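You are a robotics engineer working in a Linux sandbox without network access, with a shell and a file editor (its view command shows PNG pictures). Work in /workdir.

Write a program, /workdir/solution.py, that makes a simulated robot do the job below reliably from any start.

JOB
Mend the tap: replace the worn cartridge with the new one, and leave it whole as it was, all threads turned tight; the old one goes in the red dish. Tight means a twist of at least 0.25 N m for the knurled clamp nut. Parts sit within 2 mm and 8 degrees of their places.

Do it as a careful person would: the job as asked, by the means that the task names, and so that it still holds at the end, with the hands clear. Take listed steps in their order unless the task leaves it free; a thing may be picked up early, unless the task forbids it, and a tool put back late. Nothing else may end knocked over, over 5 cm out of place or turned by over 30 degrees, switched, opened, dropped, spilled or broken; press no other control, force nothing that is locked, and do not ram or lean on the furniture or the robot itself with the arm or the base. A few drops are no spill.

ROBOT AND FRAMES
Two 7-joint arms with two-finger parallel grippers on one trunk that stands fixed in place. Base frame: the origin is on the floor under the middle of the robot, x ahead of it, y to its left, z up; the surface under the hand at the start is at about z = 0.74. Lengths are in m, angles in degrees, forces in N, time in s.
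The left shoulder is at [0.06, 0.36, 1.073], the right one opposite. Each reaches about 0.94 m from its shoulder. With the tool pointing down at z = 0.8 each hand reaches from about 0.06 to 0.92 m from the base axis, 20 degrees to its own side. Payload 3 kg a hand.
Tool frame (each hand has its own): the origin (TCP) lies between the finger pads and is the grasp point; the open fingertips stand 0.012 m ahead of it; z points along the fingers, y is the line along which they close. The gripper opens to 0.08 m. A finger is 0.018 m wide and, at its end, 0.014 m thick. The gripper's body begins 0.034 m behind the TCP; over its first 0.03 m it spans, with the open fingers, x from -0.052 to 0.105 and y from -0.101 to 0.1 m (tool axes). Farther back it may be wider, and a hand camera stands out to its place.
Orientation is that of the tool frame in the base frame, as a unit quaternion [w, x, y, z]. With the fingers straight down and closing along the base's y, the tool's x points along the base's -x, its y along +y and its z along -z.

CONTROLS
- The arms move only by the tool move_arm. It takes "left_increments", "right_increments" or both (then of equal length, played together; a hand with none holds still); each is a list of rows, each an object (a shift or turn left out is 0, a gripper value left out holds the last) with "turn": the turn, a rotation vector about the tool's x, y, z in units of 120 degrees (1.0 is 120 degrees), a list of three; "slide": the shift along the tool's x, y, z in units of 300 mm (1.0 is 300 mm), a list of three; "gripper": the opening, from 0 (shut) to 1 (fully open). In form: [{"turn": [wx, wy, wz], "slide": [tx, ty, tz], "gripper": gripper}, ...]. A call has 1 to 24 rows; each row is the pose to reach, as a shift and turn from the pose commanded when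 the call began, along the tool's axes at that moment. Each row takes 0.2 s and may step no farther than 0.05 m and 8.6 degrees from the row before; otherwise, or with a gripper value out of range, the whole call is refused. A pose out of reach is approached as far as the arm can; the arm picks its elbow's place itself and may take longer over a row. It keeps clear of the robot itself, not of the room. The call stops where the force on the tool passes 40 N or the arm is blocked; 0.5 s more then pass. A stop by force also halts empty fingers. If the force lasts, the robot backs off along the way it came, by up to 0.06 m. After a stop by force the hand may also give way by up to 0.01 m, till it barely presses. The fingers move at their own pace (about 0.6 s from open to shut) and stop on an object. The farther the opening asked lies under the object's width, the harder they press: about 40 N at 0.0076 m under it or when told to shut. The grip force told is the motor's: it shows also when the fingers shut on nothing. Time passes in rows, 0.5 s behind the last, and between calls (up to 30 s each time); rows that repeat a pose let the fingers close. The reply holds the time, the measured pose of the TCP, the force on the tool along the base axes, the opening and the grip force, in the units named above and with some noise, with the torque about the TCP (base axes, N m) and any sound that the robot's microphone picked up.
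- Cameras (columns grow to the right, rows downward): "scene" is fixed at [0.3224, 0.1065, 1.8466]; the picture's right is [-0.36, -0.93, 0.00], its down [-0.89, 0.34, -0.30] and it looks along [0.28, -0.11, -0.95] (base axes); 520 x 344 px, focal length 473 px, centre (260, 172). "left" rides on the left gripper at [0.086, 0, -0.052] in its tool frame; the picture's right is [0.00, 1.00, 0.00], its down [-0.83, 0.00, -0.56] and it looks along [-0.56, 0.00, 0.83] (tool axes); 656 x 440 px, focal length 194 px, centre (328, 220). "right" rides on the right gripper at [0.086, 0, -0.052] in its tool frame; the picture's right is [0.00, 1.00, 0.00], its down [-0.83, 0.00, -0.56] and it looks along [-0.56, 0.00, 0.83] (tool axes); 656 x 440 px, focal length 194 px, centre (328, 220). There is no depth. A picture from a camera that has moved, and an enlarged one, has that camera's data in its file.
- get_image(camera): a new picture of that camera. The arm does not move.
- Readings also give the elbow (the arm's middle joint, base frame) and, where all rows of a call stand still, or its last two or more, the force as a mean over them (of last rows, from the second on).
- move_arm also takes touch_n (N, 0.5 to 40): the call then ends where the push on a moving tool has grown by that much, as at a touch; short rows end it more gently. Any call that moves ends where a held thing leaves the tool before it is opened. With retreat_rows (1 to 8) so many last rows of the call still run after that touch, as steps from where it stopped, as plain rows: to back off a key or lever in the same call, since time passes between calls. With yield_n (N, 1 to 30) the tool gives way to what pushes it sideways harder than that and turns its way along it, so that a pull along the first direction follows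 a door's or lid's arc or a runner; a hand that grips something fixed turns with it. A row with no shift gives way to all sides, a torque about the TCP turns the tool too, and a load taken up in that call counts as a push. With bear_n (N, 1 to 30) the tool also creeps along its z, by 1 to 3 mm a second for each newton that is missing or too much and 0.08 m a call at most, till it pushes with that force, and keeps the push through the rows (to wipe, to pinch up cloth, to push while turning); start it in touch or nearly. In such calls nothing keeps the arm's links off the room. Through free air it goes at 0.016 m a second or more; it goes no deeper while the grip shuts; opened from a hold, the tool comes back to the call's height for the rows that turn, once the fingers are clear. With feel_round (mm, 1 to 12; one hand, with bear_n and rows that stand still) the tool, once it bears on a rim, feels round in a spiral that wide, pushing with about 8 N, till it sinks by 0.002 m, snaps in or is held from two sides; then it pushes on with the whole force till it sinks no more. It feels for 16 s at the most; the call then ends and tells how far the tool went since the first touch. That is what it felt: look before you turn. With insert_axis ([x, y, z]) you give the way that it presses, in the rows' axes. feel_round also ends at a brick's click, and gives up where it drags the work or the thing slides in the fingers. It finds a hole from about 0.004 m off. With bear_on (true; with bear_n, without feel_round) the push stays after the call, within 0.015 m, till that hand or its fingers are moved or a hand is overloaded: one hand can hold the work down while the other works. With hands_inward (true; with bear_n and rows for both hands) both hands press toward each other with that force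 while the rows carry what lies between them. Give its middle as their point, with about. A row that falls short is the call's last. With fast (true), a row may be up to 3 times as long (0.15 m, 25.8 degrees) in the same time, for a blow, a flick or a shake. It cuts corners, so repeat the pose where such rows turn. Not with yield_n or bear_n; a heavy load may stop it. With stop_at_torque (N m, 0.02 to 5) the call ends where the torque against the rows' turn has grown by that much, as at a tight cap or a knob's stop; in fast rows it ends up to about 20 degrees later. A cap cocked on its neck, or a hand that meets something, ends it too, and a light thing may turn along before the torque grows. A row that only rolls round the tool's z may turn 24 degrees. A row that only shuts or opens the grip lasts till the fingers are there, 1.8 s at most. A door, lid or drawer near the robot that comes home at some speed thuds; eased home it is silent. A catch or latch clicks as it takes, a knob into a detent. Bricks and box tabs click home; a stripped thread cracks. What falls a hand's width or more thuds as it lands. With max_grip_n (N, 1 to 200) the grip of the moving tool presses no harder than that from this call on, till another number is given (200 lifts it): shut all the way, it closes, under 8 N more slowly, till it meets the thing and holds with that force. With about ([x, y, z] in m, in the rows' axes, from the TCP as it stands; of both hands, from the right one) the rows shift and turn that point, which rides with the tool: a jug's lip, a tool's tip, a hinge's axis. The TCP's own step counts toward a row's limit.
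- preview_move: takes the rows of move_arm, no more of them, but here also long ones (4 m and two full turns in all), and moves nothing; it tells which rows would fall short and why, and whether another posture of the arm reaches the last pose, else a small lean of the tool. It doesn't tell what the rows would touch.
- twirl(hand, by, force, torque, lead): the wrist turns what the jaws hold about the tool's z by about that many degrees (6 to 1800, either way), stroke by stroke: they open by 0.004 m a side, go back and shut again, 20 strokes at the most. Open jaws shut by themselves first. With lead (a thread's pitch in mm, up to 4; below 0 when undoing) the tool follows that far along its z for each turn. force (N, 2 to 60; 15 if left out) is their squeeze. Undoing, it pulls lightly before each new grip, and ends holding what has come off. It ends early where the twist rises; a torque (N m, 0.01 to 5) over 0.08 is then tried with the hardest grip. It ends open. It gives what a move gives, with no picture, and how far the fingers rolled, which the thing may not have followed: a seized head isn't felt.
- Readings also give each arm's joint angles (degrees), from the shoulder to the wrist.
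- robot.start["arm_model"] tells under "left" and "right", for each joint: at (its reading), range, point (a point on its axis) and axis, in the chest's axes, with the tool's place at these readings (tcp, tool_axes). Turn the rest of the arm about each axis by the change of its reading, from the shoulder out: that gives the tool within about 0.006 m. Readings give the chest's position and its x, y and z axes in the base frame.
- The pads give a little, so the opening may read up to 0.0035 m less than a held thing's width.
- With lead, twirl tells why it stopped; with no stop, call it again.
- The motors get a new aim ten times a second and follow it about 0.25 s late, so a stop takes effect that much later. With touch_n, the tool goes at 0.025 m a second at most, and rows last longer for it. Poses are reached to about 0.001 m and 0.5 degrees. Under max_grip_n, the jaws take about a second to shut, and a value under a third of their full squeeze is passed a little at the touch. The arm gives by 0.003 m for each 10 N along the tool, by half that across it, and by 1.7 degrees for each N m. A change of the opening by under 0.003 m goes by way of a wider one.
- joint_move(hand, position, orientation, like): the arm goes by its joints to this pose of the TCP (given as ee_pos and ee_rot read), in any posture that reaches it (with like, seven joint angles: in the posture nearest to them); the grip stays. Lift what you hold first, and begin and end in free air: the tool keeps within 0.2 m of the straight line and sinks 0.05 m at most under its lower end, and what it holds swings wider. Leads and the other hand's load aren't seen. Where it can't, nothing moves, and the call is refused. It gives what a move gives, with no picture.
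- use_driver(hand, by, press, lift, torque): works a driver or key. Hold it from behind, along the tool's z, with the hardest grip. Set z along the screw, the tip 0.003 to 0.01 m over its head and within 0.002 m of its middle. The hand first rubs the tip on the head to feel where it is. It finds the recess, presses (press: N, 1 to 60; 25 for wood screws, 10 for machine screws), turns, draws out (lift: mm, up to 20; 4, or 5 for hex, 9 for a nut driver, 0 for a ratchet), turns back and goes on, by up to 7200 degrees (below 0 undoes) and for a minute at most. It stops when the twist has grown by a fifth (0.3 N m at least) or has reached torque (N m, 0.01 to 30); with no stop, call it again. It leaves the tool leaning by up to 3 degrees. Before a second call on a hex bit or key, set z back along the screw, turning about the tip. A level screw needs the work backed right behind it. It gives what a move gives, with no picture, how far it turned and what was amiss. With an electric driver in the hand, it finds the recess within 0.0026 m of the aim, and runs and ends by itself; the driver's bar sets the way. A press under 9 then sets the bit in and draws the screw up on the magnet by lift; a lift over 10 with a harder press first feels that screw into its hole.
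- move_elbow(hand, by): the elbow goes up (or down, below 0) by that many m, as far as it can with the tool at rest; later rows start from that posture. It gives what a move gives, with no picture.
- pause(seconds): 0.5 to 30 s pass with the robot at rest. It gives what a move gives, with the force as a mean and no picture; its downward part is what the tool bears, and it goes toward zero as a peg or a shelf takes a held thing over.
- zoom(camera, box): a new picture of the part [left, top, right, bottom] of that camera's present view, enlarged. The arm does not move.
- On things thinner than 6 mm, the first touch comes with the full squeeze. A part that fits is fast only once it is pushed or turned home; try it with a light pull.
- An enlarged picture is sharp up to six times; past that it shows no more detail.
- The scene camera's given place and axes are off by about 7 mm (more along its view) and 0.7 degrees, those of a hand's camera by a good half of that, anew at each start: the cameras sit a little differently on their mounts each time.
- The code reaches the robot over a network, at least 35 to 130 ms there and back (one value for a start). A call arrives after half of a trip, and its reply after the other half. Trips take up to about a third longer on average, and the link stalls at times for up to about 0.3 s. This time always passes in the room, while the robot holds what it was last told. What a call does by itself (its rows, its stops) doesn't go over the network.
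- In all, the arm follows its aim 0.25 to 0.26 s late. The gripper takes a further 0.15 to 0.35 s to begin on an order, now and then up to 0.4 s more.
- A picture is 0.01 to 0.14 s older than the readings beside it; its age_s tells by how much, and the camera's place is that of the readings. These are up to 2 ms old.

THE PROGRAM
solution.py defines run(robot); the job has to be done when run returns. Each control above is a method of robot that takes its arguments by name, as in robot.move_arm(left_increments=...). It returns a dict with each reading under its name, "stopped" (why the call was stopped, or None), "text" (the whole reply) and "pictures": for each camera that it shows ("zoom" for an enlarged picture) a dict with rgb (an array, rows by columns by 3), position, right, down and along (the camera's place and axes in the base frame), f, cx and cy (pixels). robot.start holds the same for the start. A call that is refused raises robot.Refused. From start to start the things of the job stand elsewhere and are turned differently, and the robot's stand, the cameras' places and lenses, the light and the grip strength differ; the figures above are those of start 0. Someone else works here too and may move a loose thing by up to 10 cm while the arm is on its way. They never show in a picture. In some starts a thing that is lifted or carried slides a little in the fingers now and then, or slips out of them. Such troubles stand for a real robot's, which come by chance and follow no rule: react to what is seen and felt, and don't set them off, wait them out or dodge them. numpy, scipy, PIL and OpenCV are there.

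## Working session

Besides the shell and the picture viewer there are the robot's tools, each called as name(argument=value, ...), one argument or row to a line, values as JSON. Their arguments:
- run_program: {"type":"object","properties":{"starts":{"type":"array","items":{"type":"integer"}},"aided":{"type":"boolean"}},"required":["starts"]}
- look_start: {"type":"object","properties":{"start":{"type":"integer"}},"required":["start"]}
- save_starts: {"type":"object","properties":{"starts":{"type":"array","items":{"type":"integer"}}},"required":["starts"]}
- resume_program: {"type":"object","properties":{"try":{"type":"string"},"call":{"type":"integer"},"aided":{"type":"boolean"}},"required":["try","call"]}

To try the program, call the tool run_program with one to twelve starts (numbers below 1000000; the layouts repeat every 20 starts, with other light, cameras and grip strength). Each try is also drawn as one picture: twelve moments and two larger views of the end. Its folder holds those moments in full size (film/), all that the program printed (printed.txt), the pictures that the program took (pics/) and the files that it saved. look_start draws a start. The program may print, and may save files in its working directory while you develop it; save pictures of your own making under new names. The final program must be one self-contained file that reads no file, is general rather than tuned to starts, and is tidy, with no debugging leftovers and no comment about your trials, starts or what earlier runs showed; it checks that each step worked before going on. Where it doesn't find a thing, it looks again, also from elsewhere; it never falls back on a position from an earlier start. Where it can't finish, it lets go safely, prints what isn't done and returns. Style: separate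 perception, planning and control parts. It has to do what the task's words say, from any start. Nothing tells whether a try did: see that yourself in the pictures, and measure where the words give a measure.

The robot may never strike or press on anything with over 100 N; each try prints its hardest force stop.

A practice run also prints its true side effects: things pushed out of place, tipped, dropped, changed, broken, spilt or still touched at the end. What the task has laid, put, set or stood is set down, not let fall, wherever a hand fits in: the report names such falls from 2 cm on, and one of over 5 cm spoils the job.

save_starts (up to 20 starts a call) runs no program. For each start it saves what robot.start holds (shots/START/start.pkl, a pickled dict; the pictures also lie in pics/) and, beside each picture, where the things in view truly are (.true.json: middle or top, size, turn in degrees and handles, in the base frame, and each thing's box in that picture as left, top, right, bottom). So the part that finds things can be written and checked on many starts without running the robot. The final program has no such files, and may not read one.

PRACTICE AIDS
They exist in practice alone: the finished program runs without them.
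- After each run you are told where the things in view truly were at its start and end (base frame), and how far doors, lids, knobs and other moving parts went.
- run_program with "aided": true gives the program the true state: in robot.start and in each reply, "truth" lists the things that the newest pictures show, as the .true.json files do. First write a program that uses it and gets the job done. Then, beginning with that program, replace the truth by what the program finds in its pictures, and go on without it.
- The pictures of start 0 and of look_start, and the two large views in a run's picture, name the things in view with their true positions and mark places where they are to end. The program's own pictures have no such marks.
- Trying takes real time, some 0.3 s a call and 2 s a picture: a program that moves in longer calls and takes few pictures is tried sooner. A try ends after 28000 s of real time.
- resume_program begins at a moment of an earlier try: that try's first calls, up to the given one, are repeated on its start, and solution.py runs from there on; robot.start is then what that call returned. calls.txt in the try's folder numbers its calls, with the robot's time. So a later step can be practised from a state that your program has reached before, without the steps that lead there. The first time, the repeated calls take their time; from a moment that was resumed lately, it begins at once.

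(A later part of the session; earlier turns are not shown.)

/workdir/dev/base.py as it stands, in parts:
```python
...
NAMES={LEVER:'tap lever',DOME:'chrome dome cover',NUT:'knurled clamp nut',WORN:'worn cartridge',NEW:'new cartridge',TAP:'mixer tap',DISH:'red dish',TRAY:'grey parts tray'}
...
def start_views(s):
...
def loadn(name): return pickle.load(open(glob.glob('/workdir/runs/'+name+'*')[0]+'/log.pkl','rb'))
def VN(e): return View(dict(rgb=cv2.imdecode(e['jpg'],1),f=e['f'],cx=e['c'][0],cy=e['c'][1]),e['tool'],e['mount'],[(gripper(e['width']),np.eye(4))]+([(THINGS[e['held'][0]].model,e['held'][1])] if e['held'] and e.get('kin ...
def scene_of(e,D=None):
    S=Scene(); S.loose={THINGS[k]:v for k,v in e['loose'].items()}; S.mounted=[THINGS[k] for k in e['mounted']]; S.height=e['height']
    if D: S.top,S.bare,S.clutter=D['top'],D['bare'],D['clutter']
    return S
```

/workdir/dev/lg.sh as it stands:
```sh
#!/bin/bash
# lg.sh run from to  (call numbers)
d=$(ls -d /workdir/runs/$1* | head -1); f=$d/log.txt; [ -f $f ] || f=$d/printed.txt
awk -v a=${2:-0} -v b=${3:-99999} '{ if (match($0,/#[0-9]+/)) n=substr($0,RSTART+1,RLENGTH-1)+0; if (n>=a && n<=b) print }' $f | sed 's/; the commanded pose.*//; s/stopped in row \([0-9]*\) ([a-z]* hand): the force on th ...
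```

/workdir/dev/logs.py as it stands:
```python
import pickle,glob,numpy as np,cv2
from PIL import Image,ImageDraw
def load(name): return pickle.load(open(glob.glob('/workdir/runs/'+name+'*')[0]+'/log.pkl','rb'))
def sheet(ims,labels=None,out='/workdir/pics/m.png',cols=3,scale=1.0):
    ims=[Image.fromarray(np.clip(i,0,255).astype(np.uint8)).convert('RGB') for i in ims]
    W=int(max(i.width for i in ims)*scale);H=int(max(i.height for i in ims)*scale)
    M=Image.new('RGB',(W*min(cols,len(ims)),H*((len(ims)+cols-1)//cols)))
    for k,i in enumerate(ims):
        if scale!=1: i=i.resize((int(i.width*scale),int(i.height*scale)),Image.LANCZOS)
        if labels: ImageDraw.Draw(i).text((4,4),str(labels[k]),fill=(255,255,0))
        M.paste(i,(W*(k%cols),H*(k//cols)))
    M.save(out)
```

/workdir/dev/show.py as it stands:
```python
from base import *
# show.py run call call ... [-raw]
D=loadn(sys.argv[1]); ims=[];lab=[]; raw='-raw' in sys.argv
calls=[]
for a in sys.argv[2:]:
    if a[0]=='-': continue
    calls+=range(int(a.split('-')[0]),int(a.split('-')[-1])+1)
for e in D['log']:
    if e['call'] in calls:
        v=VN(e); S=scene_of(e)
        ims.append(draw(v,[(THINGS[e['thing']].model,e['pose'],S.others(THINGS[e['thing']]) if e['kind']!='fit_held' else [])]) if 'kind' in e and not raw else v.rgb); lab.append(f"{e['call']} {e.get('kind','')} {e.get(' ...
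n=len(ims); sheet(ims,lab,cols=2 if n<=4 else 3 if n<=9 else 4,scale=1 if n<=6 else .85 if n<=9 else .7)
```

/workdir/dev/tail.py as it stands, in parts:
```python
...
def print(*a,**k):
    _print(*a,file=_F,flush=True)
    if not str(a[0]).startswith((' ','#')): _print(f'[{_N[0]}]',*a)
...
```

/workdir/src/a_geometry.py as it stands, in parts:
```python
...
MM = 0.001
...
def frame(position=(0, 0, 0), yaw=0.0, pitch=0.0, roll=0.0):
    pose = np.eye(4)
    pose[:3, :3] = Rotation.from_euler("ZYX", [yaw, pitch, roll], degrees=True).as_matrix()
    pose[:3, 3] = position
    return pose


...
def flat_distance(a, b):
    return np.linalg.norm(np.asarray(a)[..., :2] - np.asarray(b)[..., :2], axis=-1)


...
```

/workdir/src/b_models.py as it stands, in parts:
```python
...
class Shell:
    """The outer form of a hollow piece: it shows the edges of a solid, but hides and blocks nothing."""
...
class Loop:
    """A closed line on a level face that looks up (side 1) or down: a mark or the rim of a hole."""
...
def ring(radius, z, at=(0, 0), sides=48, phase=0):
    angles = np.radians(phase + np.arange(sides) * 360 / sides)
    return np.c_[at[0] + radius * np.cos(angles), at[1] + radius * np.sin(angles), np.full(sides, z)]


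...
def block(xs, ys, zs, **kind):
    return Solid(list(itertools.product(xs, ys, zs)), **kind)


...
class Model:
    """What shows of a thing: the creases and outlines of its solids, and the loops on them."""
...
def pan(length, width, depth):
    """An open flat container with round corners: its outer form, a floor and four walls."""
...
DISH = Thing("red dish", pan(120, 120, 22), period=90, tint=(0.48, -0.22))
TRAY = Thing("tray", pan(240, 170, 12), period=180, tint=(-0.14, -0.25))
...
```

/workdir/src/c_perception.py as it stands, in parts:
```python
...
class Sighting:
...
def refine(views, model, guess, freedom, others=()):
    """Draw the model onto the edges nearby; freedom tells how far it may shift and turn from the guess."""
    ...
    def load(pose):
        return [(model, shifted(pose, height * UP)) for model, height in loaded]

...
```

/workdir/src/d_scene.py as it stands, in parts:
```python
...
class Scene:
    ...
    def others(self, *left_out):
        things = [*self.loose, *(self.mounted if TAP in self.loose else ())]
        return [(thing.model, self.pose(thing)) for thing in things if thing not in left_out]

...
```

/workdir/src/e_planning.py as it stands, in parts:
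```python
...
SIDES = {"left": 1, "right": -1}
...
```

```bash
cd /workdir && dev/lg.sh 033_start9 0 999 200 | grep -v "set_fingers\|>>" | grep "twirl\|joint_move\|calib\|fit_on\|askew\|3 \|around\|Try" | cut -c1-220; grep -c "leant\|blocked" runs/033*/log.txt; grep ">>" runs/033_start9/log.txt | cut -c1-420
```

```text
 #8 fit_around1 tap s=0.10 p=[0.6032 0.1683 0.74 ] yaw=88.3 err [-68. 294.4 0.5] tyaw -97.0
 #9 fit_around1 tap s=0.36 p=[ 0.6708 -0.0797 0.74 ] yaw=-97.4 err [-4.7 -7.5 0.5] tyaw -97.0
 #13 t=21 r joint_move ['hand', 'position', 'orientation', 'like'] p=[0.6801, -0.0778, 1.0047] F=[-0.5, -0.3, -0.2] Tz=0.02 w=0.0801 g=0.0 [23.8, 49.0, 0.1, 51.4, 1.7, 103.7, 4.6]
 #18 t=29 r joint_move ['hand', 'position', 'orientation', 'like'] p=[0.7333, -0.0681, 1.0051] F=[-0.1, 0.3, -0.6] Tz=-0.01 w=0.0801 g=0.2 [22.9, 37.6, 0.8, 73.4, -0.4, 69.0, -116.0]
 calibrate s=0.45 mount [-3.03 4.08 -3.2 -0.11 0. -0.22] tap [ 0.6755 -0.0716 0.7397] -96.98
 #34 t=64 l joint_move ['hand', 'position', 'orientation', 'like'] p=[0.6546, -0.0506, 1.0045] F=[0.4, 0.0, 0.1] Tz=0.01 w=0.0798 g=0.1 [29.0, 39.5, 0.4, 70.8, 21.5, 76.9, 68.1]
 calibrate s=0.43 mount [ 1.1 -0.61 -1.51 0.05 0.01 -0.35] tap [ 0.6752 -0.0718 0.7391] -97.1
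 #42 fit_around1 red dish s=0.41 p=[ 0.5726 -0.3045 0.7391] yaw=11.1 err [-0.4 -0.5 -1.2] tyaw -78.0
 #46 fit_around1 tray s=0.48 p=[0.6343 0.223 0.7391] yaw=88.1 err [-1.7 0. -1.2] tyaw -94.0
 #50 fit_around1 new cartridge s=0.34 p=[0.6493 0.2645 0.7431] yaw=75.5 err [-1.7 -0.5 -0.7] tyaw -104.0
 #52 t=96 r joint_move ['hand', 'position', 'orientation', 'like'] p=[0.6758, -0.0717, 0.9645] F=[-0.3, -0.1, -0.6] Tz=0.01 w=0.0801 g=0.1 [24.9, 28.7, 0.3, 94.2, -0.3, 57.0, -57.3]
 #53 fit_again1 tap s=0.45 p=[ 0.6756 -0.0713 0.7391] yaw=-97.0 err [ 0.3 0.8 -0.4] tyaw -97.0
 #61 fit_held1 lever s=0.36 p=[ 0.6498 -0.4406 0.7649] yaw=-139.8 change [ 0. 0.3 -1.1] [ 0.1 0. -0.1] hold [-0.1 0.3 16.4] err [-0.2 0.4 -1.1] tyaw -140.0 ttilt 1
 #63 t=117 r play ['touch_n'] p=[0.6503, -0.4397, 0.7562] F=[0.3, 0.0, -0.7] Tz=0.0 w=0.0419 g=38.7 TOUCH8
 #68 fit_again1 tap s=0.48 p=[ 0.675 -0.0714 0.7391] yaw=-97.0 err [-0.3 0.7 -0.4] tyaw -97.0
#73 t=137 park [] ['right']
 #76 fit_held1 dome cover s=0.36 p=[0.5496 0.0186 0.7658] yaw=-79.9 tilt=0.4 change [ 0. 0.3 -0.8] [ 0.3 -0. -0. ] hold [ 0.1 0.3 14.1] err [-0.5 -0.3 -0.3] tyaw -80.0
 #83 fit_again1 tap s=0.47 p=[ 0.6751 -0.0716 0.7391] yaw=-97.0 err [-0.2 0.6 -0.4] tyaw -97.0
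 #87 t=233 r twirl ['hand', 'force', 'by', 'lead'] p=[0.6749, -0.0716, 0.8676] F=[0.9, -0.5, 0.2] Tz=0.0 w=0.0735 g=0.1 -970.0 [-8.9, 45.3, 40.8, 95.1, -36.0, 52.9, -194.5]
 #88 t=253 r twirl ['hand', 'force', 'by', 'lead'] p=[0.6746, -0.0712, 0.8734] F=[2.0, 0.1, -0.6] Tz=0.0 w=0.0486 g=17.2 it has come off its thread and is still held -180.0 [-9.5, 45.0, 41.7, 95.3, -3
 #90 t=258 r play ['touch_n'] p=[0.675, -0.071, 0.9235] F=[0.6, 0.5, -0.9] Tz=0.02 w=0.0484 g=42.3 
 #96 t=272 r play ['touch_n'] p=[0.7304, -0.3504, 0.7642] F=[0.2, 0.7, -1.3] Tz=0.03 w=0.0484 g=42.2 
 #102 t=283 r joint_move ['hand', 'position', 'orientation', 'like'] p=[0.6762, -0.0719, 0.9641] F=[-0.3, -0.5, 0.4] Tz=0.04 w=0.0781 g=0.1 [24.6, 28.8, 0.4, 94.1, 0.1, 57.0, -57.8]
 #103 fit_again1 tap s=0.46 p=[ 0.675 -0.0717 0.7391] yaw=-96.9 err [-0.2 0.5 -0.4] tyaw -97.0
 #105 t=288 r play ['touch_n'] p=[0.675, -0.0718, 0.8712] F=[0.3, -0.4, 0.1] Tz=0.03 w=0.054 g=0.1 
 #113 fit_held1 worn cartridge s=0.40 p=[ 0.5731 -0.3044 0.7687] yaw=-119.8 tilt=1.0 change [ 0. -0.2 0.2] [ 0.8 -0. -0.2] hold [-0.2 -0. 52.3] err [-0.4 -0. -1.1] tyaw -120.0 ttilt 1
 #114 t=303 r play ['touch_n'] p=[0.5726, -0.3041, 0.8057] F=[-0.6, 0.2, -0.6] Tz=0.0 w=0.0238 g=38.2 
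 #133 fit_held1 new cartridge s=0.40 p=[ 0.6756 -0.071 0.8594] yaw=82.9 tilt=0.3 change [0. 0.6 8. ] [-0.4 -0. -0.2] hold [-0.9 0.4 59.6] err [-0.6 -0. -1.3] tyaw -97.0
 #134 t=341 l play ['touch_n'] p=[0.675, -0.0707, 0.8787] F=[-0.2, 0.6, -0.5] Tz=0.03 w=0.0228 g=36.6 TOUCH17
 #136 fit_on_tap1 new cartridge s=0.39 p=[ 0.6753 -0.0712 0.8194] yaw=-97.0 tilt=0.1 gap [ 0.2 -0.2 0.3] err [ 0.3 -0.2 -1.4] tyaw -97.0
 #139 t=350 l joint_move ['hand', 'position', 'orientation', 'like'] p=[0.4998, 0.3505, 1.2991] F=[0.2, 0.2, 0.1] Tz=0.01 w=0.0542 g=0.0 [1.0, -19.2, 0.1, 105.4, 0.1, 93.8, 0.9]
 #146 t=363 r play ['touch_n'] p=[0.7305, -0.3501, 0.7535] F=[-0.3, -0.8, 0.4] Tz=0.0 w=0.0779 g=0.1 
 #148 t=367 r play ['touch_n'] p=[0.7298, -0.3501, 0.7733] F=[0.0, -0.5, -0.3] Tz=0.0 w=0.048 g=40.3 
 #153 fit_held1 clamp nut s=0.43 p=[ 0.6751 -0.0709 0.9033] yaw=-111.9 tilt=0.2 change [ 0. 0.4 -0.2] [ 0.1 -0. -0.1] hold [-0.1 0.4 14.2] err [ 0.1 0.1 -0.7] tyaw 152.0
 #157 t=442 r twirl ['hand', 'force', 'by', 'lead'] p=[0.6749, -0.0717, 0.8635] F=[-0.1, -0.3, -0.6] Tz=0.02 w=0.0737 g=0.1 800.0 [13.6, 38.2, 13.2, 95.8, -10.6, 48.0, -38.5]
 #159 t=477 r twirl ['hand', 'force', 'by', 'lead', 'torque'] p=[0.6749, -0.0712, 0.8613] F=[0.1, -1.2, 0.7] Tz=-0.01 w=0.0716 g=0.0 the twist at the wrist rose to the torque asked for 300.0 [13.8, 37
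 #160 fit_on_tap1 clamp nut s=0.43 p=[ 0.6749 -0.0703 0.8472] yaw=-92.8 tilt=0.4 gap [-0.2 1. 0.1] err [-0.1 0.7 -0.8] tyaw 139.0
 #167 fit_again1 dome cover s=0.46 p=[0.5503 0.0191 0.7391] yaw=-65.5 err [0.3 0.1 0. ] tyaw -80.0
 #173 t=503 l joint_move ['hand', 'position', 'orientation', 'like'] p=[0.5498, 0.0196, 0.9636] F=[0.9, 0.9, 0.2] Tz=0.01 w=0.0549 g=40.5 [34.1, 15.2, 0.7, 115.2, -0.1, 49.5, -45.9]
#173 t=503 seat [] ['left']
 #177 fit_held1 dome cover s=0.31 p=[ 0.675 -0.0714 0.902 ] yaw=-67.2 tilt=0.3 change [ 0. 0. -0.2] [0.1 0. 0.2] hold [ 0.4 0.1 14.7] err [ 0.1 -0.3 -0.1] tyaw -81.0
 #180 fit_on_tap1 dome cover s=0.31 p=[ 0.675 -0.0727 0.8458] yaw=-97.1 tilt=0.3 gap [ 0.2 -1. -0.3] err [ 0.1 -0.7 -0.2] tyaw -81.0
 #184 fit_again1 lever s=0.48 p=[ 0.6505 -0.4395 0.7391] yaw=-140.3 err [ 0.3 -0.2 -1.9] tyaw -140.0
 #186 fit_again1 lever s=0.50 p=[ 0.6506 -0.4389 0.7391] yaw=-140.3 err [ 0.4 0.4 -1.9] tyaw -140.0
 #188 t=530 r play ['touch_n'] p=[0.6501, -0.4387, 0.7564] F=[-0.5, -0.3, -1.3] Tz=-0.03 w=0.0716 g=0.0 
 #193 fit_again1 tap s=0.27 p=[ 0.6747 -0.0712 0.7391] yaw=-96.8 err [-0.5 1. -0.4] tyaw -97.0
 #197 t=548 r joint_move ['hand', 'position', 'orientation', 'like'] p=[0.6742, 0.0083, 1.0296] F=[-0.4, 0.6, -1.4] Tz=-0.01 w=0.0418 g=40.6 [29.8, 32.7, 1.4, 77.8, -0.6, 69.6, -149.0]
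 #201 t=558 r joint_move ['hand', 'position', 'orientation', 'like'] p=[0.7258, -0.0104, 1.0288] F=[-0.1, 0.0, -1.5] Tz=-0.01 w=0.0418 g=40.4 [27.9, 41.8, -0.2, 62.9, 0.2, 75.4, 67.6]
 #202 fit_again3 tap s=0.32 p=[ 0.6749 -0.0714 0.7391] yaw=-96.7 err [-0.3 0.8 -0.4] tyaw -97.0
 #204 t=567 r joint_move ['hand', 'position', 'orientation', 'like'] p=[0.6752, -0.071, 0.964] F=[-0.2, 0.6, -1.5] Tz=0.01 w=0.0418 g=40.2 [24.7, 28.7, 0.5, 94.3, -0.4, 56.9, -58.1]
 #206 fit_held1 lever s=0.40 p=[ 0.6748 -0.0713 0.9041] yaw=-95.9 tilt=0.2 change [ 0. 0.3 -0.3] [ 0.2 -0. -0.6] hold [-0.2 0.4 17. ] err [ 0.2 0.8 -1.9] tyaw -96.0
 #208 t=574 r play ['bear_n', 'feel_round'] p=[0.6749, -0.0708, 0.8903] F=[0.5, 0.7, 0.2] Tz=0.01 w=0.0418 g=40.5 snap stopped in row 3 (right hand): it sank and bears again, or is held from two sides
 #210 fit_on_tap1 lever s=0.41 p=[ 0.6745 -0.0711 0.8736] yaw=-96.3 tilt=0.2 gap [-0.3 0.3 0.5] err [-0.2 0. -1.5] tyaw -97.0
 #213 fit_again1 worn cartridge s=0.40 p=[ 0.5733 -0.3042 0.7431] yaw=-119.8 err [ 0.3 -0.2 -0.7] tyaw -120.0
runs/033_start2/log.txt:0
runs/033_start9/log.txt:0
      >> chest axes: [[1.0, 0.0, 0.0], [0.0, 1.0, 0.0], [0.0, 0.0, 1.0]] | fingers rolled: -970.0 | strokes: 6
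      >> chest axes: [[1.0, 0.0, 0.0], [0.0, 1.0, 0.0], [0.0, 0.0, 1.0]] | fingers rolled: -180.0 | strokes: 2 | stopped: it has come off its thread and is still held
      >> chest axes: [[1.0, 0.0, 0.0], [0.0, 1.0, 0.0], [0.0, 0.0, 1.0]] | fingers rolled: 800.0 | strokes: 6
      >> chest axes: [[1.0, 0.0, 0.0], [0.0, 1.0, 0.0], [0.0, 0.0, 1.0]] | fingers rolled: 300.0 | strokes: 4 | stopped: the twist at the wrist rose to the torque asked for
```

View /workdir/runs/033_start9/film.png

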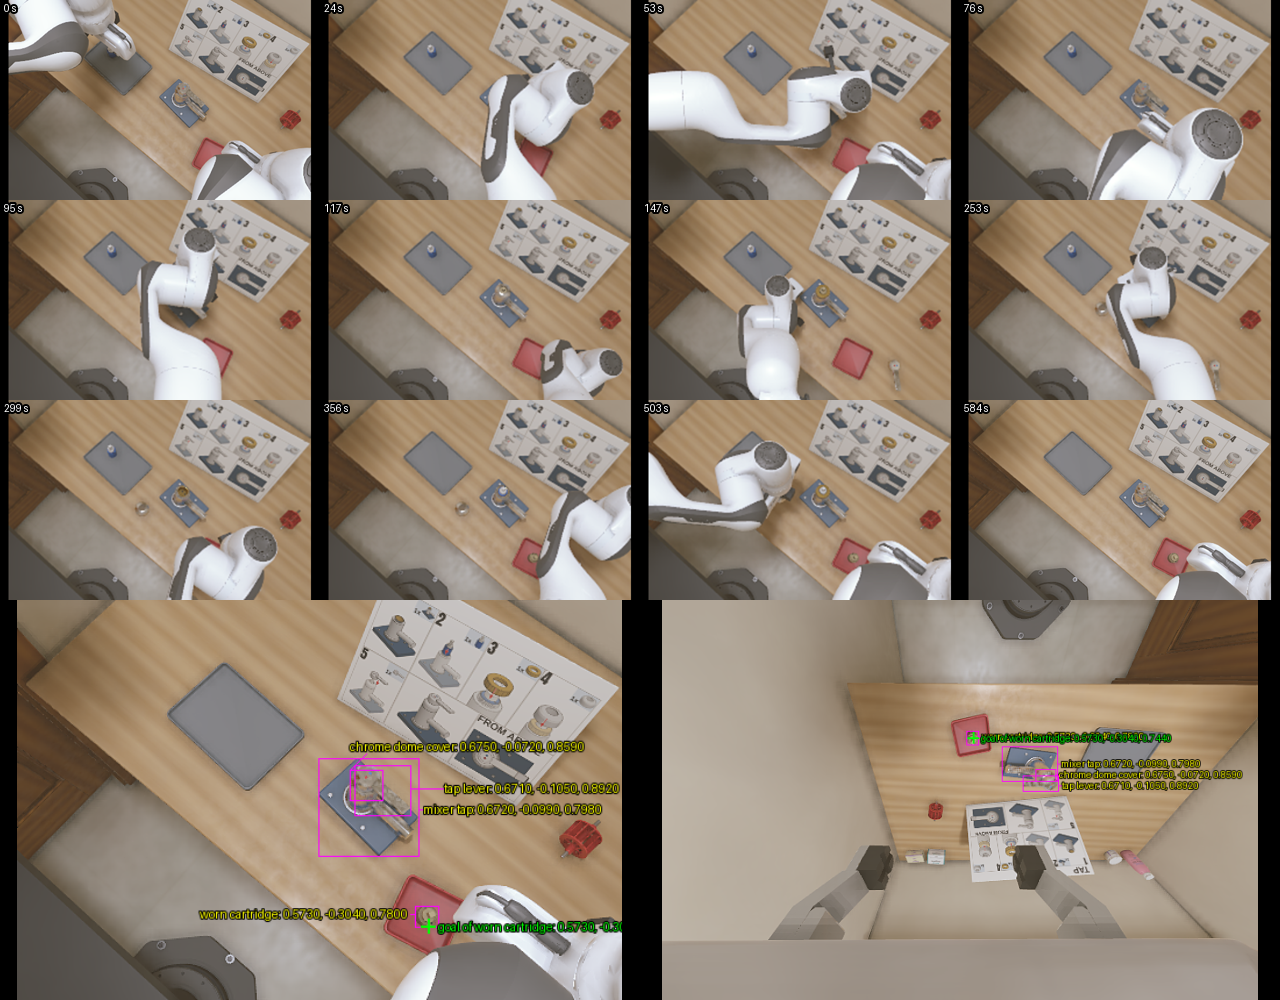

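```bash
cd /workdir/dev && cat > t21.py <<'EOF'
from base import *
for run in sys.argv[1:]:
    D=loadn(run); P=D['path']
    for i,e in enumerate(P):
        if e['control']=='twirl':
            for side in SIDES:
                if abs(e[side+'_ee_pos'][2]-0.87)<0.03:
                    print(run,e['call'],side,P[i-1][side+'_joint angles'],'->',e[side+'_joint angles'],e[side+'_elbow'])
    for side in SIDES:
        E=np.array([e[side+'_elbow'] for e in P]); print(side,'elbow y',E[:,1].min(),E[:,1].max(),'z min',E[:,2].min(), 'j3',np.abs([e[side+'_joint angles'][2] for e in P]).max())
d=pickle.load(open('/workdir/shots/0/start.pkl','rb')); print(d['arm_model']['right']['range'])
EOF
python t21.py 033_start9 033_start2 032_start1 029_start3 029_start5; cd ..; dev/lg.sh 033_start2 0 999 200 | grep "twirl\|fit_on\|askew\|again3\|around\|Try" | cut -c1-200
```

```text
033_start9 87 right [36.0, 37.9, -12.5, 96.5, 10.9, 46.7, 28.3] -> [-8.9, 45.3, 40.8, 95.1, -36.0, 52.9, -194.5] [0.3385, -0.3478, 1.2506]
033_start9 88 right [-8.9, 45.3, 40.8, 95.1, -36.0, 52.9, -194.5] -> [-9.5, 45.0, 41.7, 95.3, -36.4, 53.4, -194.1] [0.3321, -0.3488, 1.2514]
033_start9 157 right [8.1, 38.8, 19.6, 95.7, -16.0, 48.5, -115.7] -> [13.6, 38.2, 13.2, 95.8, -10.6, 48.0, -38.5] [0.3063, -0.2816, 1.2723]
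033_start9 159 right [1.4, 41.1, 27.6, 95.6, -23.5, 49.2, -111.2] -> [13.8, 37.8, 12.8, 96.9, -10.4, 45.9, -30.2] [0.3076, -0.2814, 1.2716]
left elbow y 0.1693 0.4032 z min 1.2092 j3 21.1
right elbow y -0.3904 -0.1882 z min 1.217 j3 46.5
033_start2 87 left [15.5, 46.1, 16.6, 82.9, -15.0, 53.2, -117.0] -> [40.9, 45.3, -16.1, 83.4, 14.0, 53.1, 107.9] [0.2861, 0.1937, 1.2384]
033_start2 88 left [40.9, 45.3, -16.1, 83.4, 14.0, 53.1, 107.9] -> [40.2, 44.8, -15.2, 83.2, 13.0, 53.6, 108.2] [0.285, 0.1946, 1.2394]
033_start2 176 left [33.8, 44.2, -7.1, 83.6, 6.5, 52.5, 31.2] -> [19.0, 45.4, 11.8, 82.7, -9.3, 53.3, -40.1] [0.319, 0.2531, 1.2391]
033_start2 178 left [30.5, 44.3, -2.7, 83.8, 2.7, 51.7, 33.5] -> [23.7, 45.2, 6.0, 82.4, -5.3, 53.3, -4.3] [0.3165, 0.2406, 1.234]
left elbow y 0.1775 0.392 z min 1.2195 j3 23.7
right elbow y -0.3749 -0.2147 z min 1.2114 j3 33.0
032_start1 88 right [-24.7, 23.8, 50.3, 133.1, -32.2, 35.6, -20.9] -> [-40.6, 36.2, 66.7, 131.4, -50.3, 44.3, -200.1] [0.2729, -0.4423, 1.3104]
032_start1 89 right [-40.6, 36.2, 66.7, 131.4, -50.3, 44.3, -200.1] -> [-38.0, 30.8, 64.0, 132.1, -42.9, 41.7, -194.7] [0.2577, -0.4194, 1.3284]
032_start1 166 right [-87.4, -32.4, 116.8, 131.5, 44.9, 42.2, -75.4] -> [-77.1, -55.0, 103.5, 129.0, 68.6, 59.8, 102.2] [0.0783, -0.0788, 1.2369]
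032_start1 167 right [-77.1, -55.0, 103.5, 129.0, 68.6, 59.8, 102.2] -> [-84.0, -37.9, 113.3, 131.0, 52.9, 45.3, -26.6] [0.1129, -0.1314, 1.3003]
left elbow y 0.1782 0.4956 z min 1.2897 j3 56.6
right elbow y -0.5231 -0.0788 z min 1.2369 j3 146.5
 #8 fit_around1 tap s=0.37 p=[0.6978 0.0174 0.74 ] yaw=-58.0 err [2.2 0.5 0.5] tyaw -58.0
 #42 fit_around1 red dish s=0.31 p=[ 0.6386 -0.2435 0.7392] yaw=61.1 err [-1.4 -0.5 -1.1] tyaw -116.0
 #46 fit_around1 tray s=0.39 p=[0.646 0.2746 0.7392] yaw=119.0 err [-3. -1.4 -1.1] tyaw -63.0
 #50 fit_around1 new cartridge s=0.35 p=[0.6721 0.3732 0.7432] yaw=81.6 err [ 5.1 3.2 -0.6] tyaw -98.0
 #87 t=224 l twirl ['hand', 'force', 'by', 'lead'] p=[0.6956, 0.0178, 0.8668] F=[-0.4, -0.4, -0.6] Tz=0.01 w=0.073 g=0.0 -960.0 [40.9, 45.3, -16.1, 83.4, 14.0, 53.1, 107.9]
 #88 t=243 l twirl ['hand', 'force', 'by', 'lead'] p=[0.6956, 0.0169, 0.872] F=[0.6, 0.3, 0.0] Tz=-0.01 w=0.0482 g=18.1 it has come off its thread and is still held -180.0 [40.2, 44.8, -15.2, 83.2, 13
 #119 fit_again3 red dish s=0.22 p=[ 0.6403 -0.2419 0.7392] yaw=61.9 err [ 0.3 1.1 -1.1] tyaw -116.0
 #137 fit_again3 red dish s=0.30 p=[ 0.6402 -0.2421 0.7392] yaw=63.2 err [ 0.2 0.9 -1.1] tyaw -116.0
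 #157 fit_on_tap1 new cartridge s=0.35 p=[0.6951 0.0171 0.8202] yaw=-57.9 tilt=0.3 gap [-0.5 -0.2 1. ] err [ 0.2 -0.1 -0.5] tyaw -57.0
 #176 t=466 l twirl ['hand', 'force', 'by', 'lead'] p=[0.6957, 0.0169, 0.8633] F=[0.0, -0.1, 0.5] Tz=0.0 w=0.0733 g=0.0 800.0 [19.0, 45.4, 11.8, 82.7, -9.3, 53.3, -40.1]
 #178 t=534 l twirl ['hand', 'force', 'by', 'lead', 'torque'] p=[0.6957, 0.0177, 0.8611] F=[0.0, -0.8, -1.3] Tz=-0.01 w=0.0731 g=0.0 the twist at the wrist rose to the torque asked for 484.0 [23.7, 45
 #179 fit_on_tap1 clamp nut s=0.43 p=[0.6965 0.0169 0.8474] yaw=-62.3 tilt=0.3 gap [ 1.1 -0.4 0.2] err [ 0.5 -1.1 -0.6] tyaw -165.0
 #199 fit_on_tap1 dome cover s=0.31 p=[0.6965 0.0183 0.8466] yaw=-55.3 tilt=0.3 gap [0.9 0.1 0.4] err [0.5 1.2 0.6] tyaw -69.0
 #220 fit_on_tap1 lever s=0.36 p=[0.696 0.0169 0.8736] yaw=-59.0 tilt=0.3 gap [ 0.1 -0.6 0.4] err [ 0.5 -0.2 -1.3] tyaw -59.0Traceback (most recent call last):
  File "/workdir/dev/t21.py", line 3, in <module>
    D=loadn(run); P=D['path']
                    ~^^^^^^^^
KeyError: 'path'
```

```bash
cd /workdir/dev && ./lg.sh 033_start2 108 140 200 | grep "fit_"; ./lg.sh 033_start2 165 180 200 | grep "fit_"; python show.py 033_start2 111-119 130-137
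```

```text
 #111 fit_again1 red dish s=0.29 p=[ 0.6401 -0.2439 0.7392] yaw=62.6 err [ 0.1 -0.9 -1.1] tyaw -116.0
 #119 fit_again3 red dish s=0.22 p=[ 0.6403 -0.2419 0.7392] yaw=61.9 err [ 0.3 1.1 -1.1] tyaw -116.0
 #122 fit_held1 worn cartridge s=0.40 p=[ 0.6404 -0.2408 0.7689] yaw=-120.1 tilt=0.7 change [-1.1 0. -0.7] [-0.4 -0.5 0.3] hold [-1.5 -0. 51.3] err [ 0.5 -0.2 0.2] tyaw -120.0
 #127 fit_again1 worn cartridge s=0.39 p=[ 0.6404 -0.2423 0.7432] yaw=-120.1 err [ 0.4 -0.3 -0.6] tyaw -120.0
 #128 fit_again1 red dish s=0.29 p=[ 0.64 -0.2435 0.7392] yaw=62.9 err [ 0. -0.5 -1.1] tyaw -116.0
 #137 fit_again3 red dish s=0.30 p=[ 0.6402 -0.2421 0.7392] yaw=63.2 err [ 0.2 0.9 -1.1] tyaw -116.0
 #140 fit_again1 new cartridge s=0.34 p=[0.6673 0.3694 0.7432] yaw=82.0 err [ 0.3 -0.6 -0.6] tyaw -98.0
 #170 fit_again1 tap s=0.45 p=[0.6954 0.0173 0.7392] yaw=-58.3 err [-0.3 0.3 -0.3] tyaw -58.0
 #172 fit_held1 clamp nut s=0.42 p=[0.6945 0.0167 0.904 ] yaw=-43.6 tilt=0.1 change [ 0. -0.2 -0.6] [-0.1 -0. 0.1] hold [ 0.5 -0.2 13.7] err [-0.5 -1.4 0. ] tyaw -149.0
 #179 fit_on_tap1 clamp nut s=0.43 p=[0.6965 0.0169 0.8474] yaw=-62.3 tilt=0.3 gap [ 1.1 -0.4 0.2] err [ 0.5 -1.1 -0.6] tyaw -165.0
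```

View /workdir/pics/m.png

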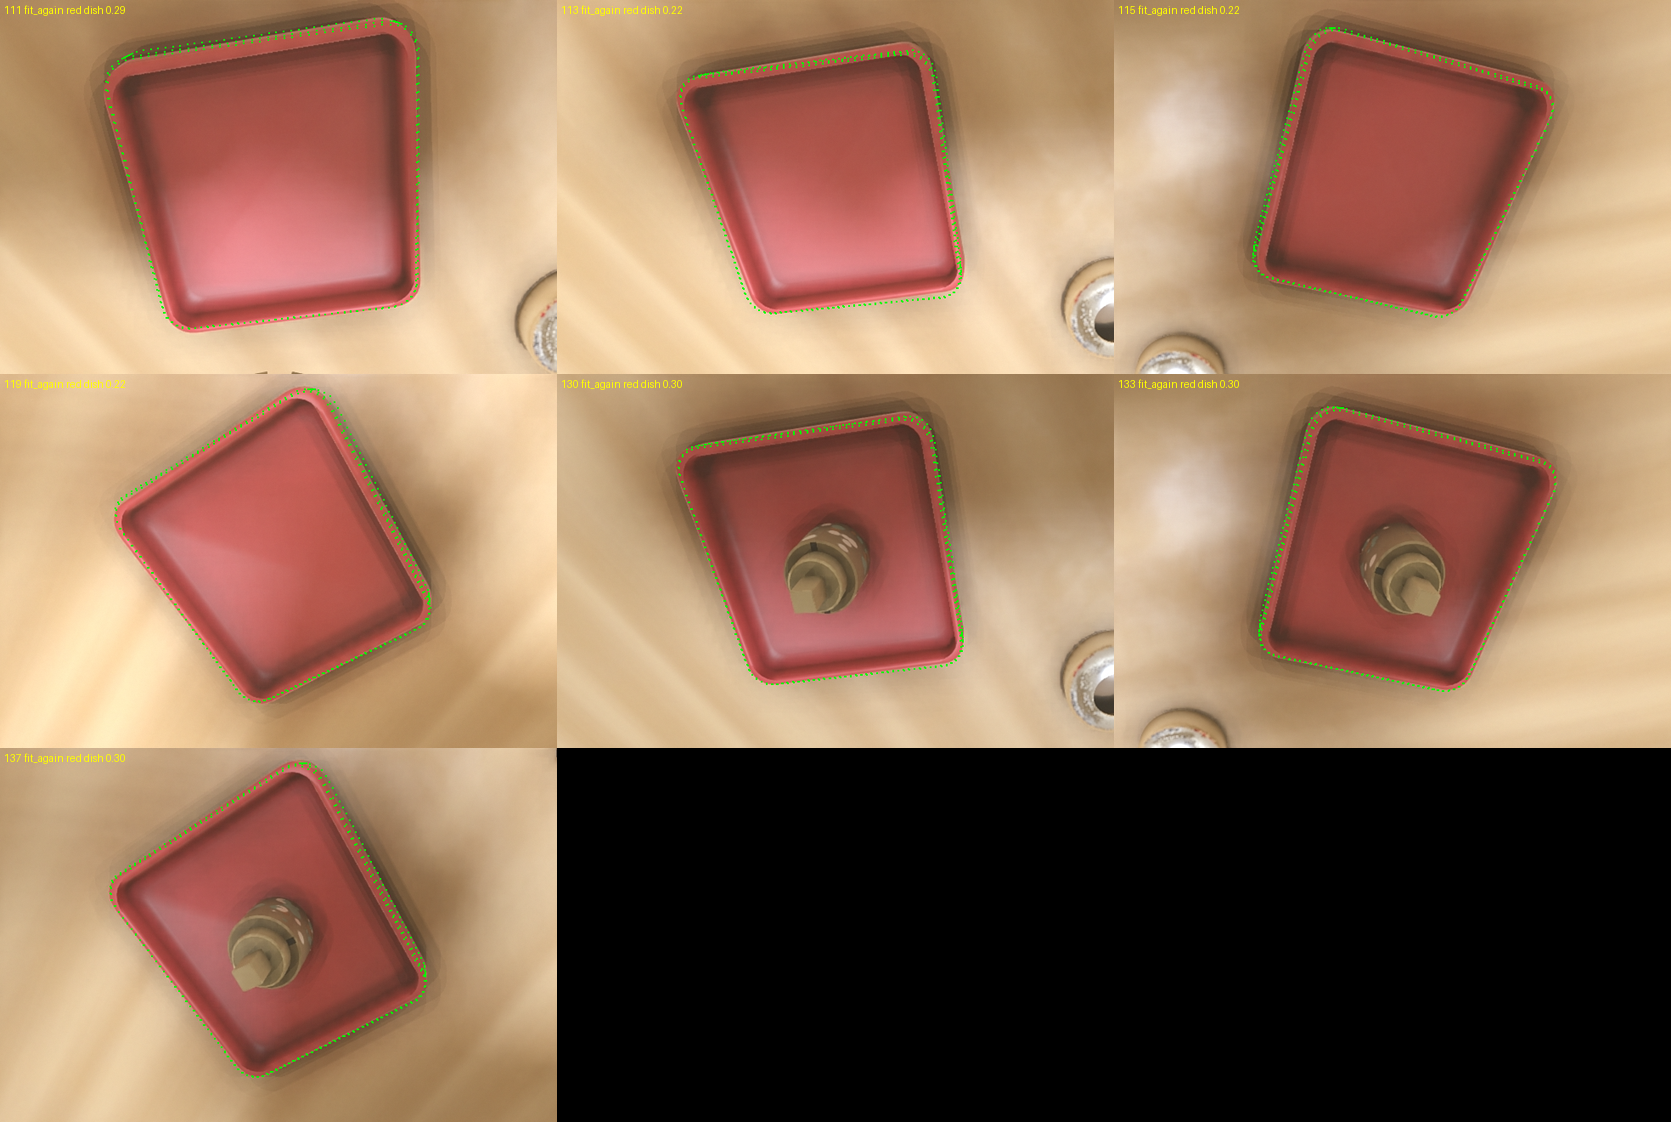

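```bash
cd /workdir/dev && cat > t22.py <<'EOF'
from base import *
for s in range(20):
    _,T=start_views(s); print(s,[ (T[n]['size'] if n in T else None) for n in ('red dish','grey parts tray')],end=' | ')
print()
D=loadn('033_start2'); es=[e for e in D['log'] if e.get('thing')=='red dish' and e['call']>100]
vs=[VN(e) for e in es]; pose=es[-1]['pose']
def loop(L,z,r,side=1): 
    x=L/2; pts=np.vstack([ring(r,z,at=(sx*(x-r),sy*(x-r)),sides=24)[k*6:k*6+7 if k<3 else None] for k,(sx,sy) in enumerate(((1,1),(-1,1),(-1,-1),(1,-1)))])
    return Model(Loop(pts),block((-1,1),(-1,1),(-10,-9),weight=0),spacing=3*MM)
pose=frame((0.640,-0.243,0.7395),-116)
print('rows z, cols L')
Ls=np.arange(106,126,1.)
print('    ',Ls)
for z in (0,2,4,16,18,20,21,22,23,24):
    print(z,np.array([refine(vs,loop(L,z,12-(120-L)/2),pose,(.002,.002,0,0,0,1)).score for L in Ls]).round(2))
EOF
python t22.py
```

```text
0 [[0.12, 0.12, 0.022], [0.24, 0.17, 0.013]] | 1 [[0.12, 0.12, 0.022], [0.24, 0.17, 0.013]] | 2 [[0.12, 0.12, 0.022], None] | 3 [[0.12, 0.12, 0.022], [0.24, 0.17, 0.013]] | 4 [[0.12, 0.12, 0.022], [0.24, 0.17, 0.013]] | 5 [[0.12, 0.12, 0.022], [0.24, 0.17, 0.013]] | 6 [None, [0.24, 0.17, 0.013]] | 7 [[0.12, 0.12, 0.022], [0.24, 0.17, 0.013]] | 8 [[0.12, 0.12, 0.022], [0.24, 0.17, 0.013]] | 9 [[0.12, 0.12, 0.022], [0.24, 0.17, 0.013]] | 10 [[0.12, 0.12, 0.022], [0.24, 0.17, 0.013]] | 11 [[0.12, 0.12, 0.022], [0.24, 0.17, 0.013]] | 12 [[0.12, 0.12, 0.022], [0.24, 0.17, 0.013]] | 13 [[0.12, 0.12, 0.022], None] | 14 [[0.12, 0.12, 0.022], [0.24, 0.17, 0.013]] | 15 [[0.12, 0.12, 0.022], [0.24, 0.17, 0.013]] | 16 [[0.12, 0.12, 0.022], [0.24, 0.17, 0.013]] | 17 [[0.12, 0.12, 0.022], [0.24, 0.17, 0.013]] | 18 [[0.12, 0.12, 0.022], [0.24, 0.17, 0.013]] | 19 [[0.12, 0.12, 0.022], [0.24, 0.17, 0.013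]] | 
rows z, cols L
     [106. 107. 108. 109. 110. 111. 112. 113. 114. 115. 116. 117. 118. 119. 120. 121. 122. 123. 124. 125.]
0 [0.19 0.19 0.18 0.18 0.15 0.11 0.1  0.11 0.12 0.08 0.1  0.14 0.22 0.24 0.21 0.21 0.16 0.16 0.15 0.12]
2 [0.24 0.25 0.21 0.18 0.09 0.11 0.09 0.05 0.07 0.07 0.1  0.13 0.21 0.26 0.25 0.21 0.17 0.17 0.12 0.14]
4 [0.2  0.22 0.18 0.16 0.1  0.11 0.11 0.09 0.07 0.09 0.13 0.16 0.21 0.25 0.25 0.23 0.19 0.17 0.1  0.16]
16 [0.13 0.17 0.16 0.17 0.24 0.26 0.18 0.16 0.19 0.22 0.17 0.15 0.16 0.24 0.26 0.34 0.39 0.37 0.31 0.27]
18 [0.1  0.11 0.14 0.18 0.18 0.25 0.22 0.14 0.19 0.12 0.16 0.14 0.18 0.25 0.32 0.43 0.43 0.37 0.28 0.19]
20 [0.09 0.09 0.15 0.17 0.17 0.23 0.26 0.24 0.22 0.2  0.15 0.21 0.28 0.29 0.36 0.44 0.38 0.29 0.19 0.14]
21 [0.08 0.13 0.18 0.18 0.2  0.23 0.3  0.28 0.25 0.18 0.2  0.27 0.23 0.28 0.39 0.37 0.32 0.19 0.16 0.15]
22 [0.1  0.16 0.19 0.2  0.22 0.25 0.35 0.34 0.23 0.21 0.27 0.26 0.22 0.33 0.35 0.29 0.25 0.17 0.16 0.15]
23 [0.1  0.16 0.19 0.2  0.23 0.26 0.38 0.35 0.24 0.26 0.28 0.2  0.28 0.31 0.29 0.27 0.19 0.17 0.17 0.15]
24 [0.1  0.12 0.12 0.16 0.2  0.27 0.36 0.32 0.22 0.24 0.22 0.24 0.27 0.27 0.26 0.23 0.17 0.17 0.17 0.16]
```

```bash
cd /workdir/dev && cat > t23.py <<'EOF'
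from base import *
def rr(L,W,z,r):
    return np.vstack([ring(r,z,at=(sx*(L/2-r),sy*(W/2-r)),sides=24)[np.arange(k*6,k*6+7)%24] for k,(sx,sy) in enumerate(((1,1),(-1,1),(-1,-1),(1,-1)))])
def mk(L,W,D,prof,inner):
    base=pan(L,W,D)
    return Model(Shell(np.vstack([rr(L+g,W+g,z if z<=0 else D-z,12+g/2) for g,z in prof])),*([Loop(rr(L+inner[0],W+inner[0],D+inner[1],12+inner[0]/2))] if inner else []),*base.solids,spacing=3*MM)
data={DISH:[],TRAY:[]}
for run in ['033_start2','033_start9','032_start1','032_start9']+[f'029_start{i}' for i in range(1,13)]:
    D=loadn(run)
    for th in data:
        es=[e for e in D['log'] if e.get('thing')==th.name and e['score']>0.2 and NAMES[th] in e['truth']]
        es=[e for e in es if flat_distance(e['pose'][:3,3],e['truth'][NAMES[th]]['centre'])<0.008]
        for e in es[:2]+es[3:4]:
            t=e['truth'][NAMES[th]]; v=VN(e); v.edges; S=scene_of(e); data[th].append((v,frame((*t['centre'][:2],e['pose'][2,3]),t['yaw']),S.others(th)))
for th,(L,W,D) in ((DISH,(120,120,22)),(TRAY,(240,170,12))):
    print(th.name,len(data[th]))
    for name,m in [('old',th.model)]+[(str(a),mk(L,W,D,*a)) for a in [([(-2,0),(1,2)],None),([(-2,0),(1,2)],(-8,0.5)),([(-2,0),(0.5,1.5)],(-8,0.5)),([(-2,0),(0,1)],(-8,0)),([(-1,0),(1,2)],(-7,0)),([(-1,0),(0.5,1.5)],None)]]:
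        r=[refine([v],m,p,(.004,.004,0,0,0,3),o) for v,p,o in data[th]]; s=np.array([x.score for x in r]); err=[flat_distance(x.pose[:3,3],p[:3,3]) for x,(v,p,o) in zip(r,data[th])]
        print('  ',name,s.mean().round(3),np.sort(s)[:4].round(2),round(np.mean(err)*1000,1))
        for v,_,_ in data[th]: v._maps={}
EOF
python t23.py
```

```text
red dish 47
   old 0.447 [0.32 0.35 0.36 0.36] 0.7
   ([(-2, 0), (1, 2)], None) 0.487 [0.36 0.36 0.39 0.4 ] 0.6
   ([(-2, 0), (1, 2)], (-8, 0.5)) 0.464 [0.29 0.35 0.35 0.36] 0.6
   ([(-2, 0), (0.5, 1.5)], (-8, 0.5)) 0.472 [0.3  0.37 0.38 0.38] 0.6
   ([(-2, 0), (0, 1)], (-8, 0)) 0.467 [0.31 0.36 0.39 0.39] 0.6
   ([(-1, 0), (1, 2)], (-7, 0)) 0.453 [0.33 0.36 0.36 0.36] 0.6
   ([(-1, 0), (0.5, 1.5)], None) 0.497 [0.35 0.39 0.39 0.4 ] 0.6
tray 20
   old 0.549 [0.49 0.49 0.5  0.5 ] 1.2
   ([(-2, 0), (1, 2)], None) 0.539 [0.47 0.48 0.49 0.49] 1.0
   ([(-2, 0), (1, 2)], (-8, 0.5)) 0.525 [0.46 0.46 0.47 0.48] 1.0
   ([(-2, 0), (0.5, 1.5)], (-8, 0.5)) 0.535 [0.46 0.47 0.47 0.48] 0.9
   ([(-2, 0), (0, 1)], (-8, 0)) 0.534 [0.47 0.47 0.47 0.49] 1.0
   ([(-1, 0), (1, 2)], (-7, 0)) 0.546 [0.47 0.48 0.48 0.5 ] 0.8
   ([(-1, 0), (0.5, 1.5)], None) 0.543 [0.48 0.48 0.5  0.5 ] 0.9
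```

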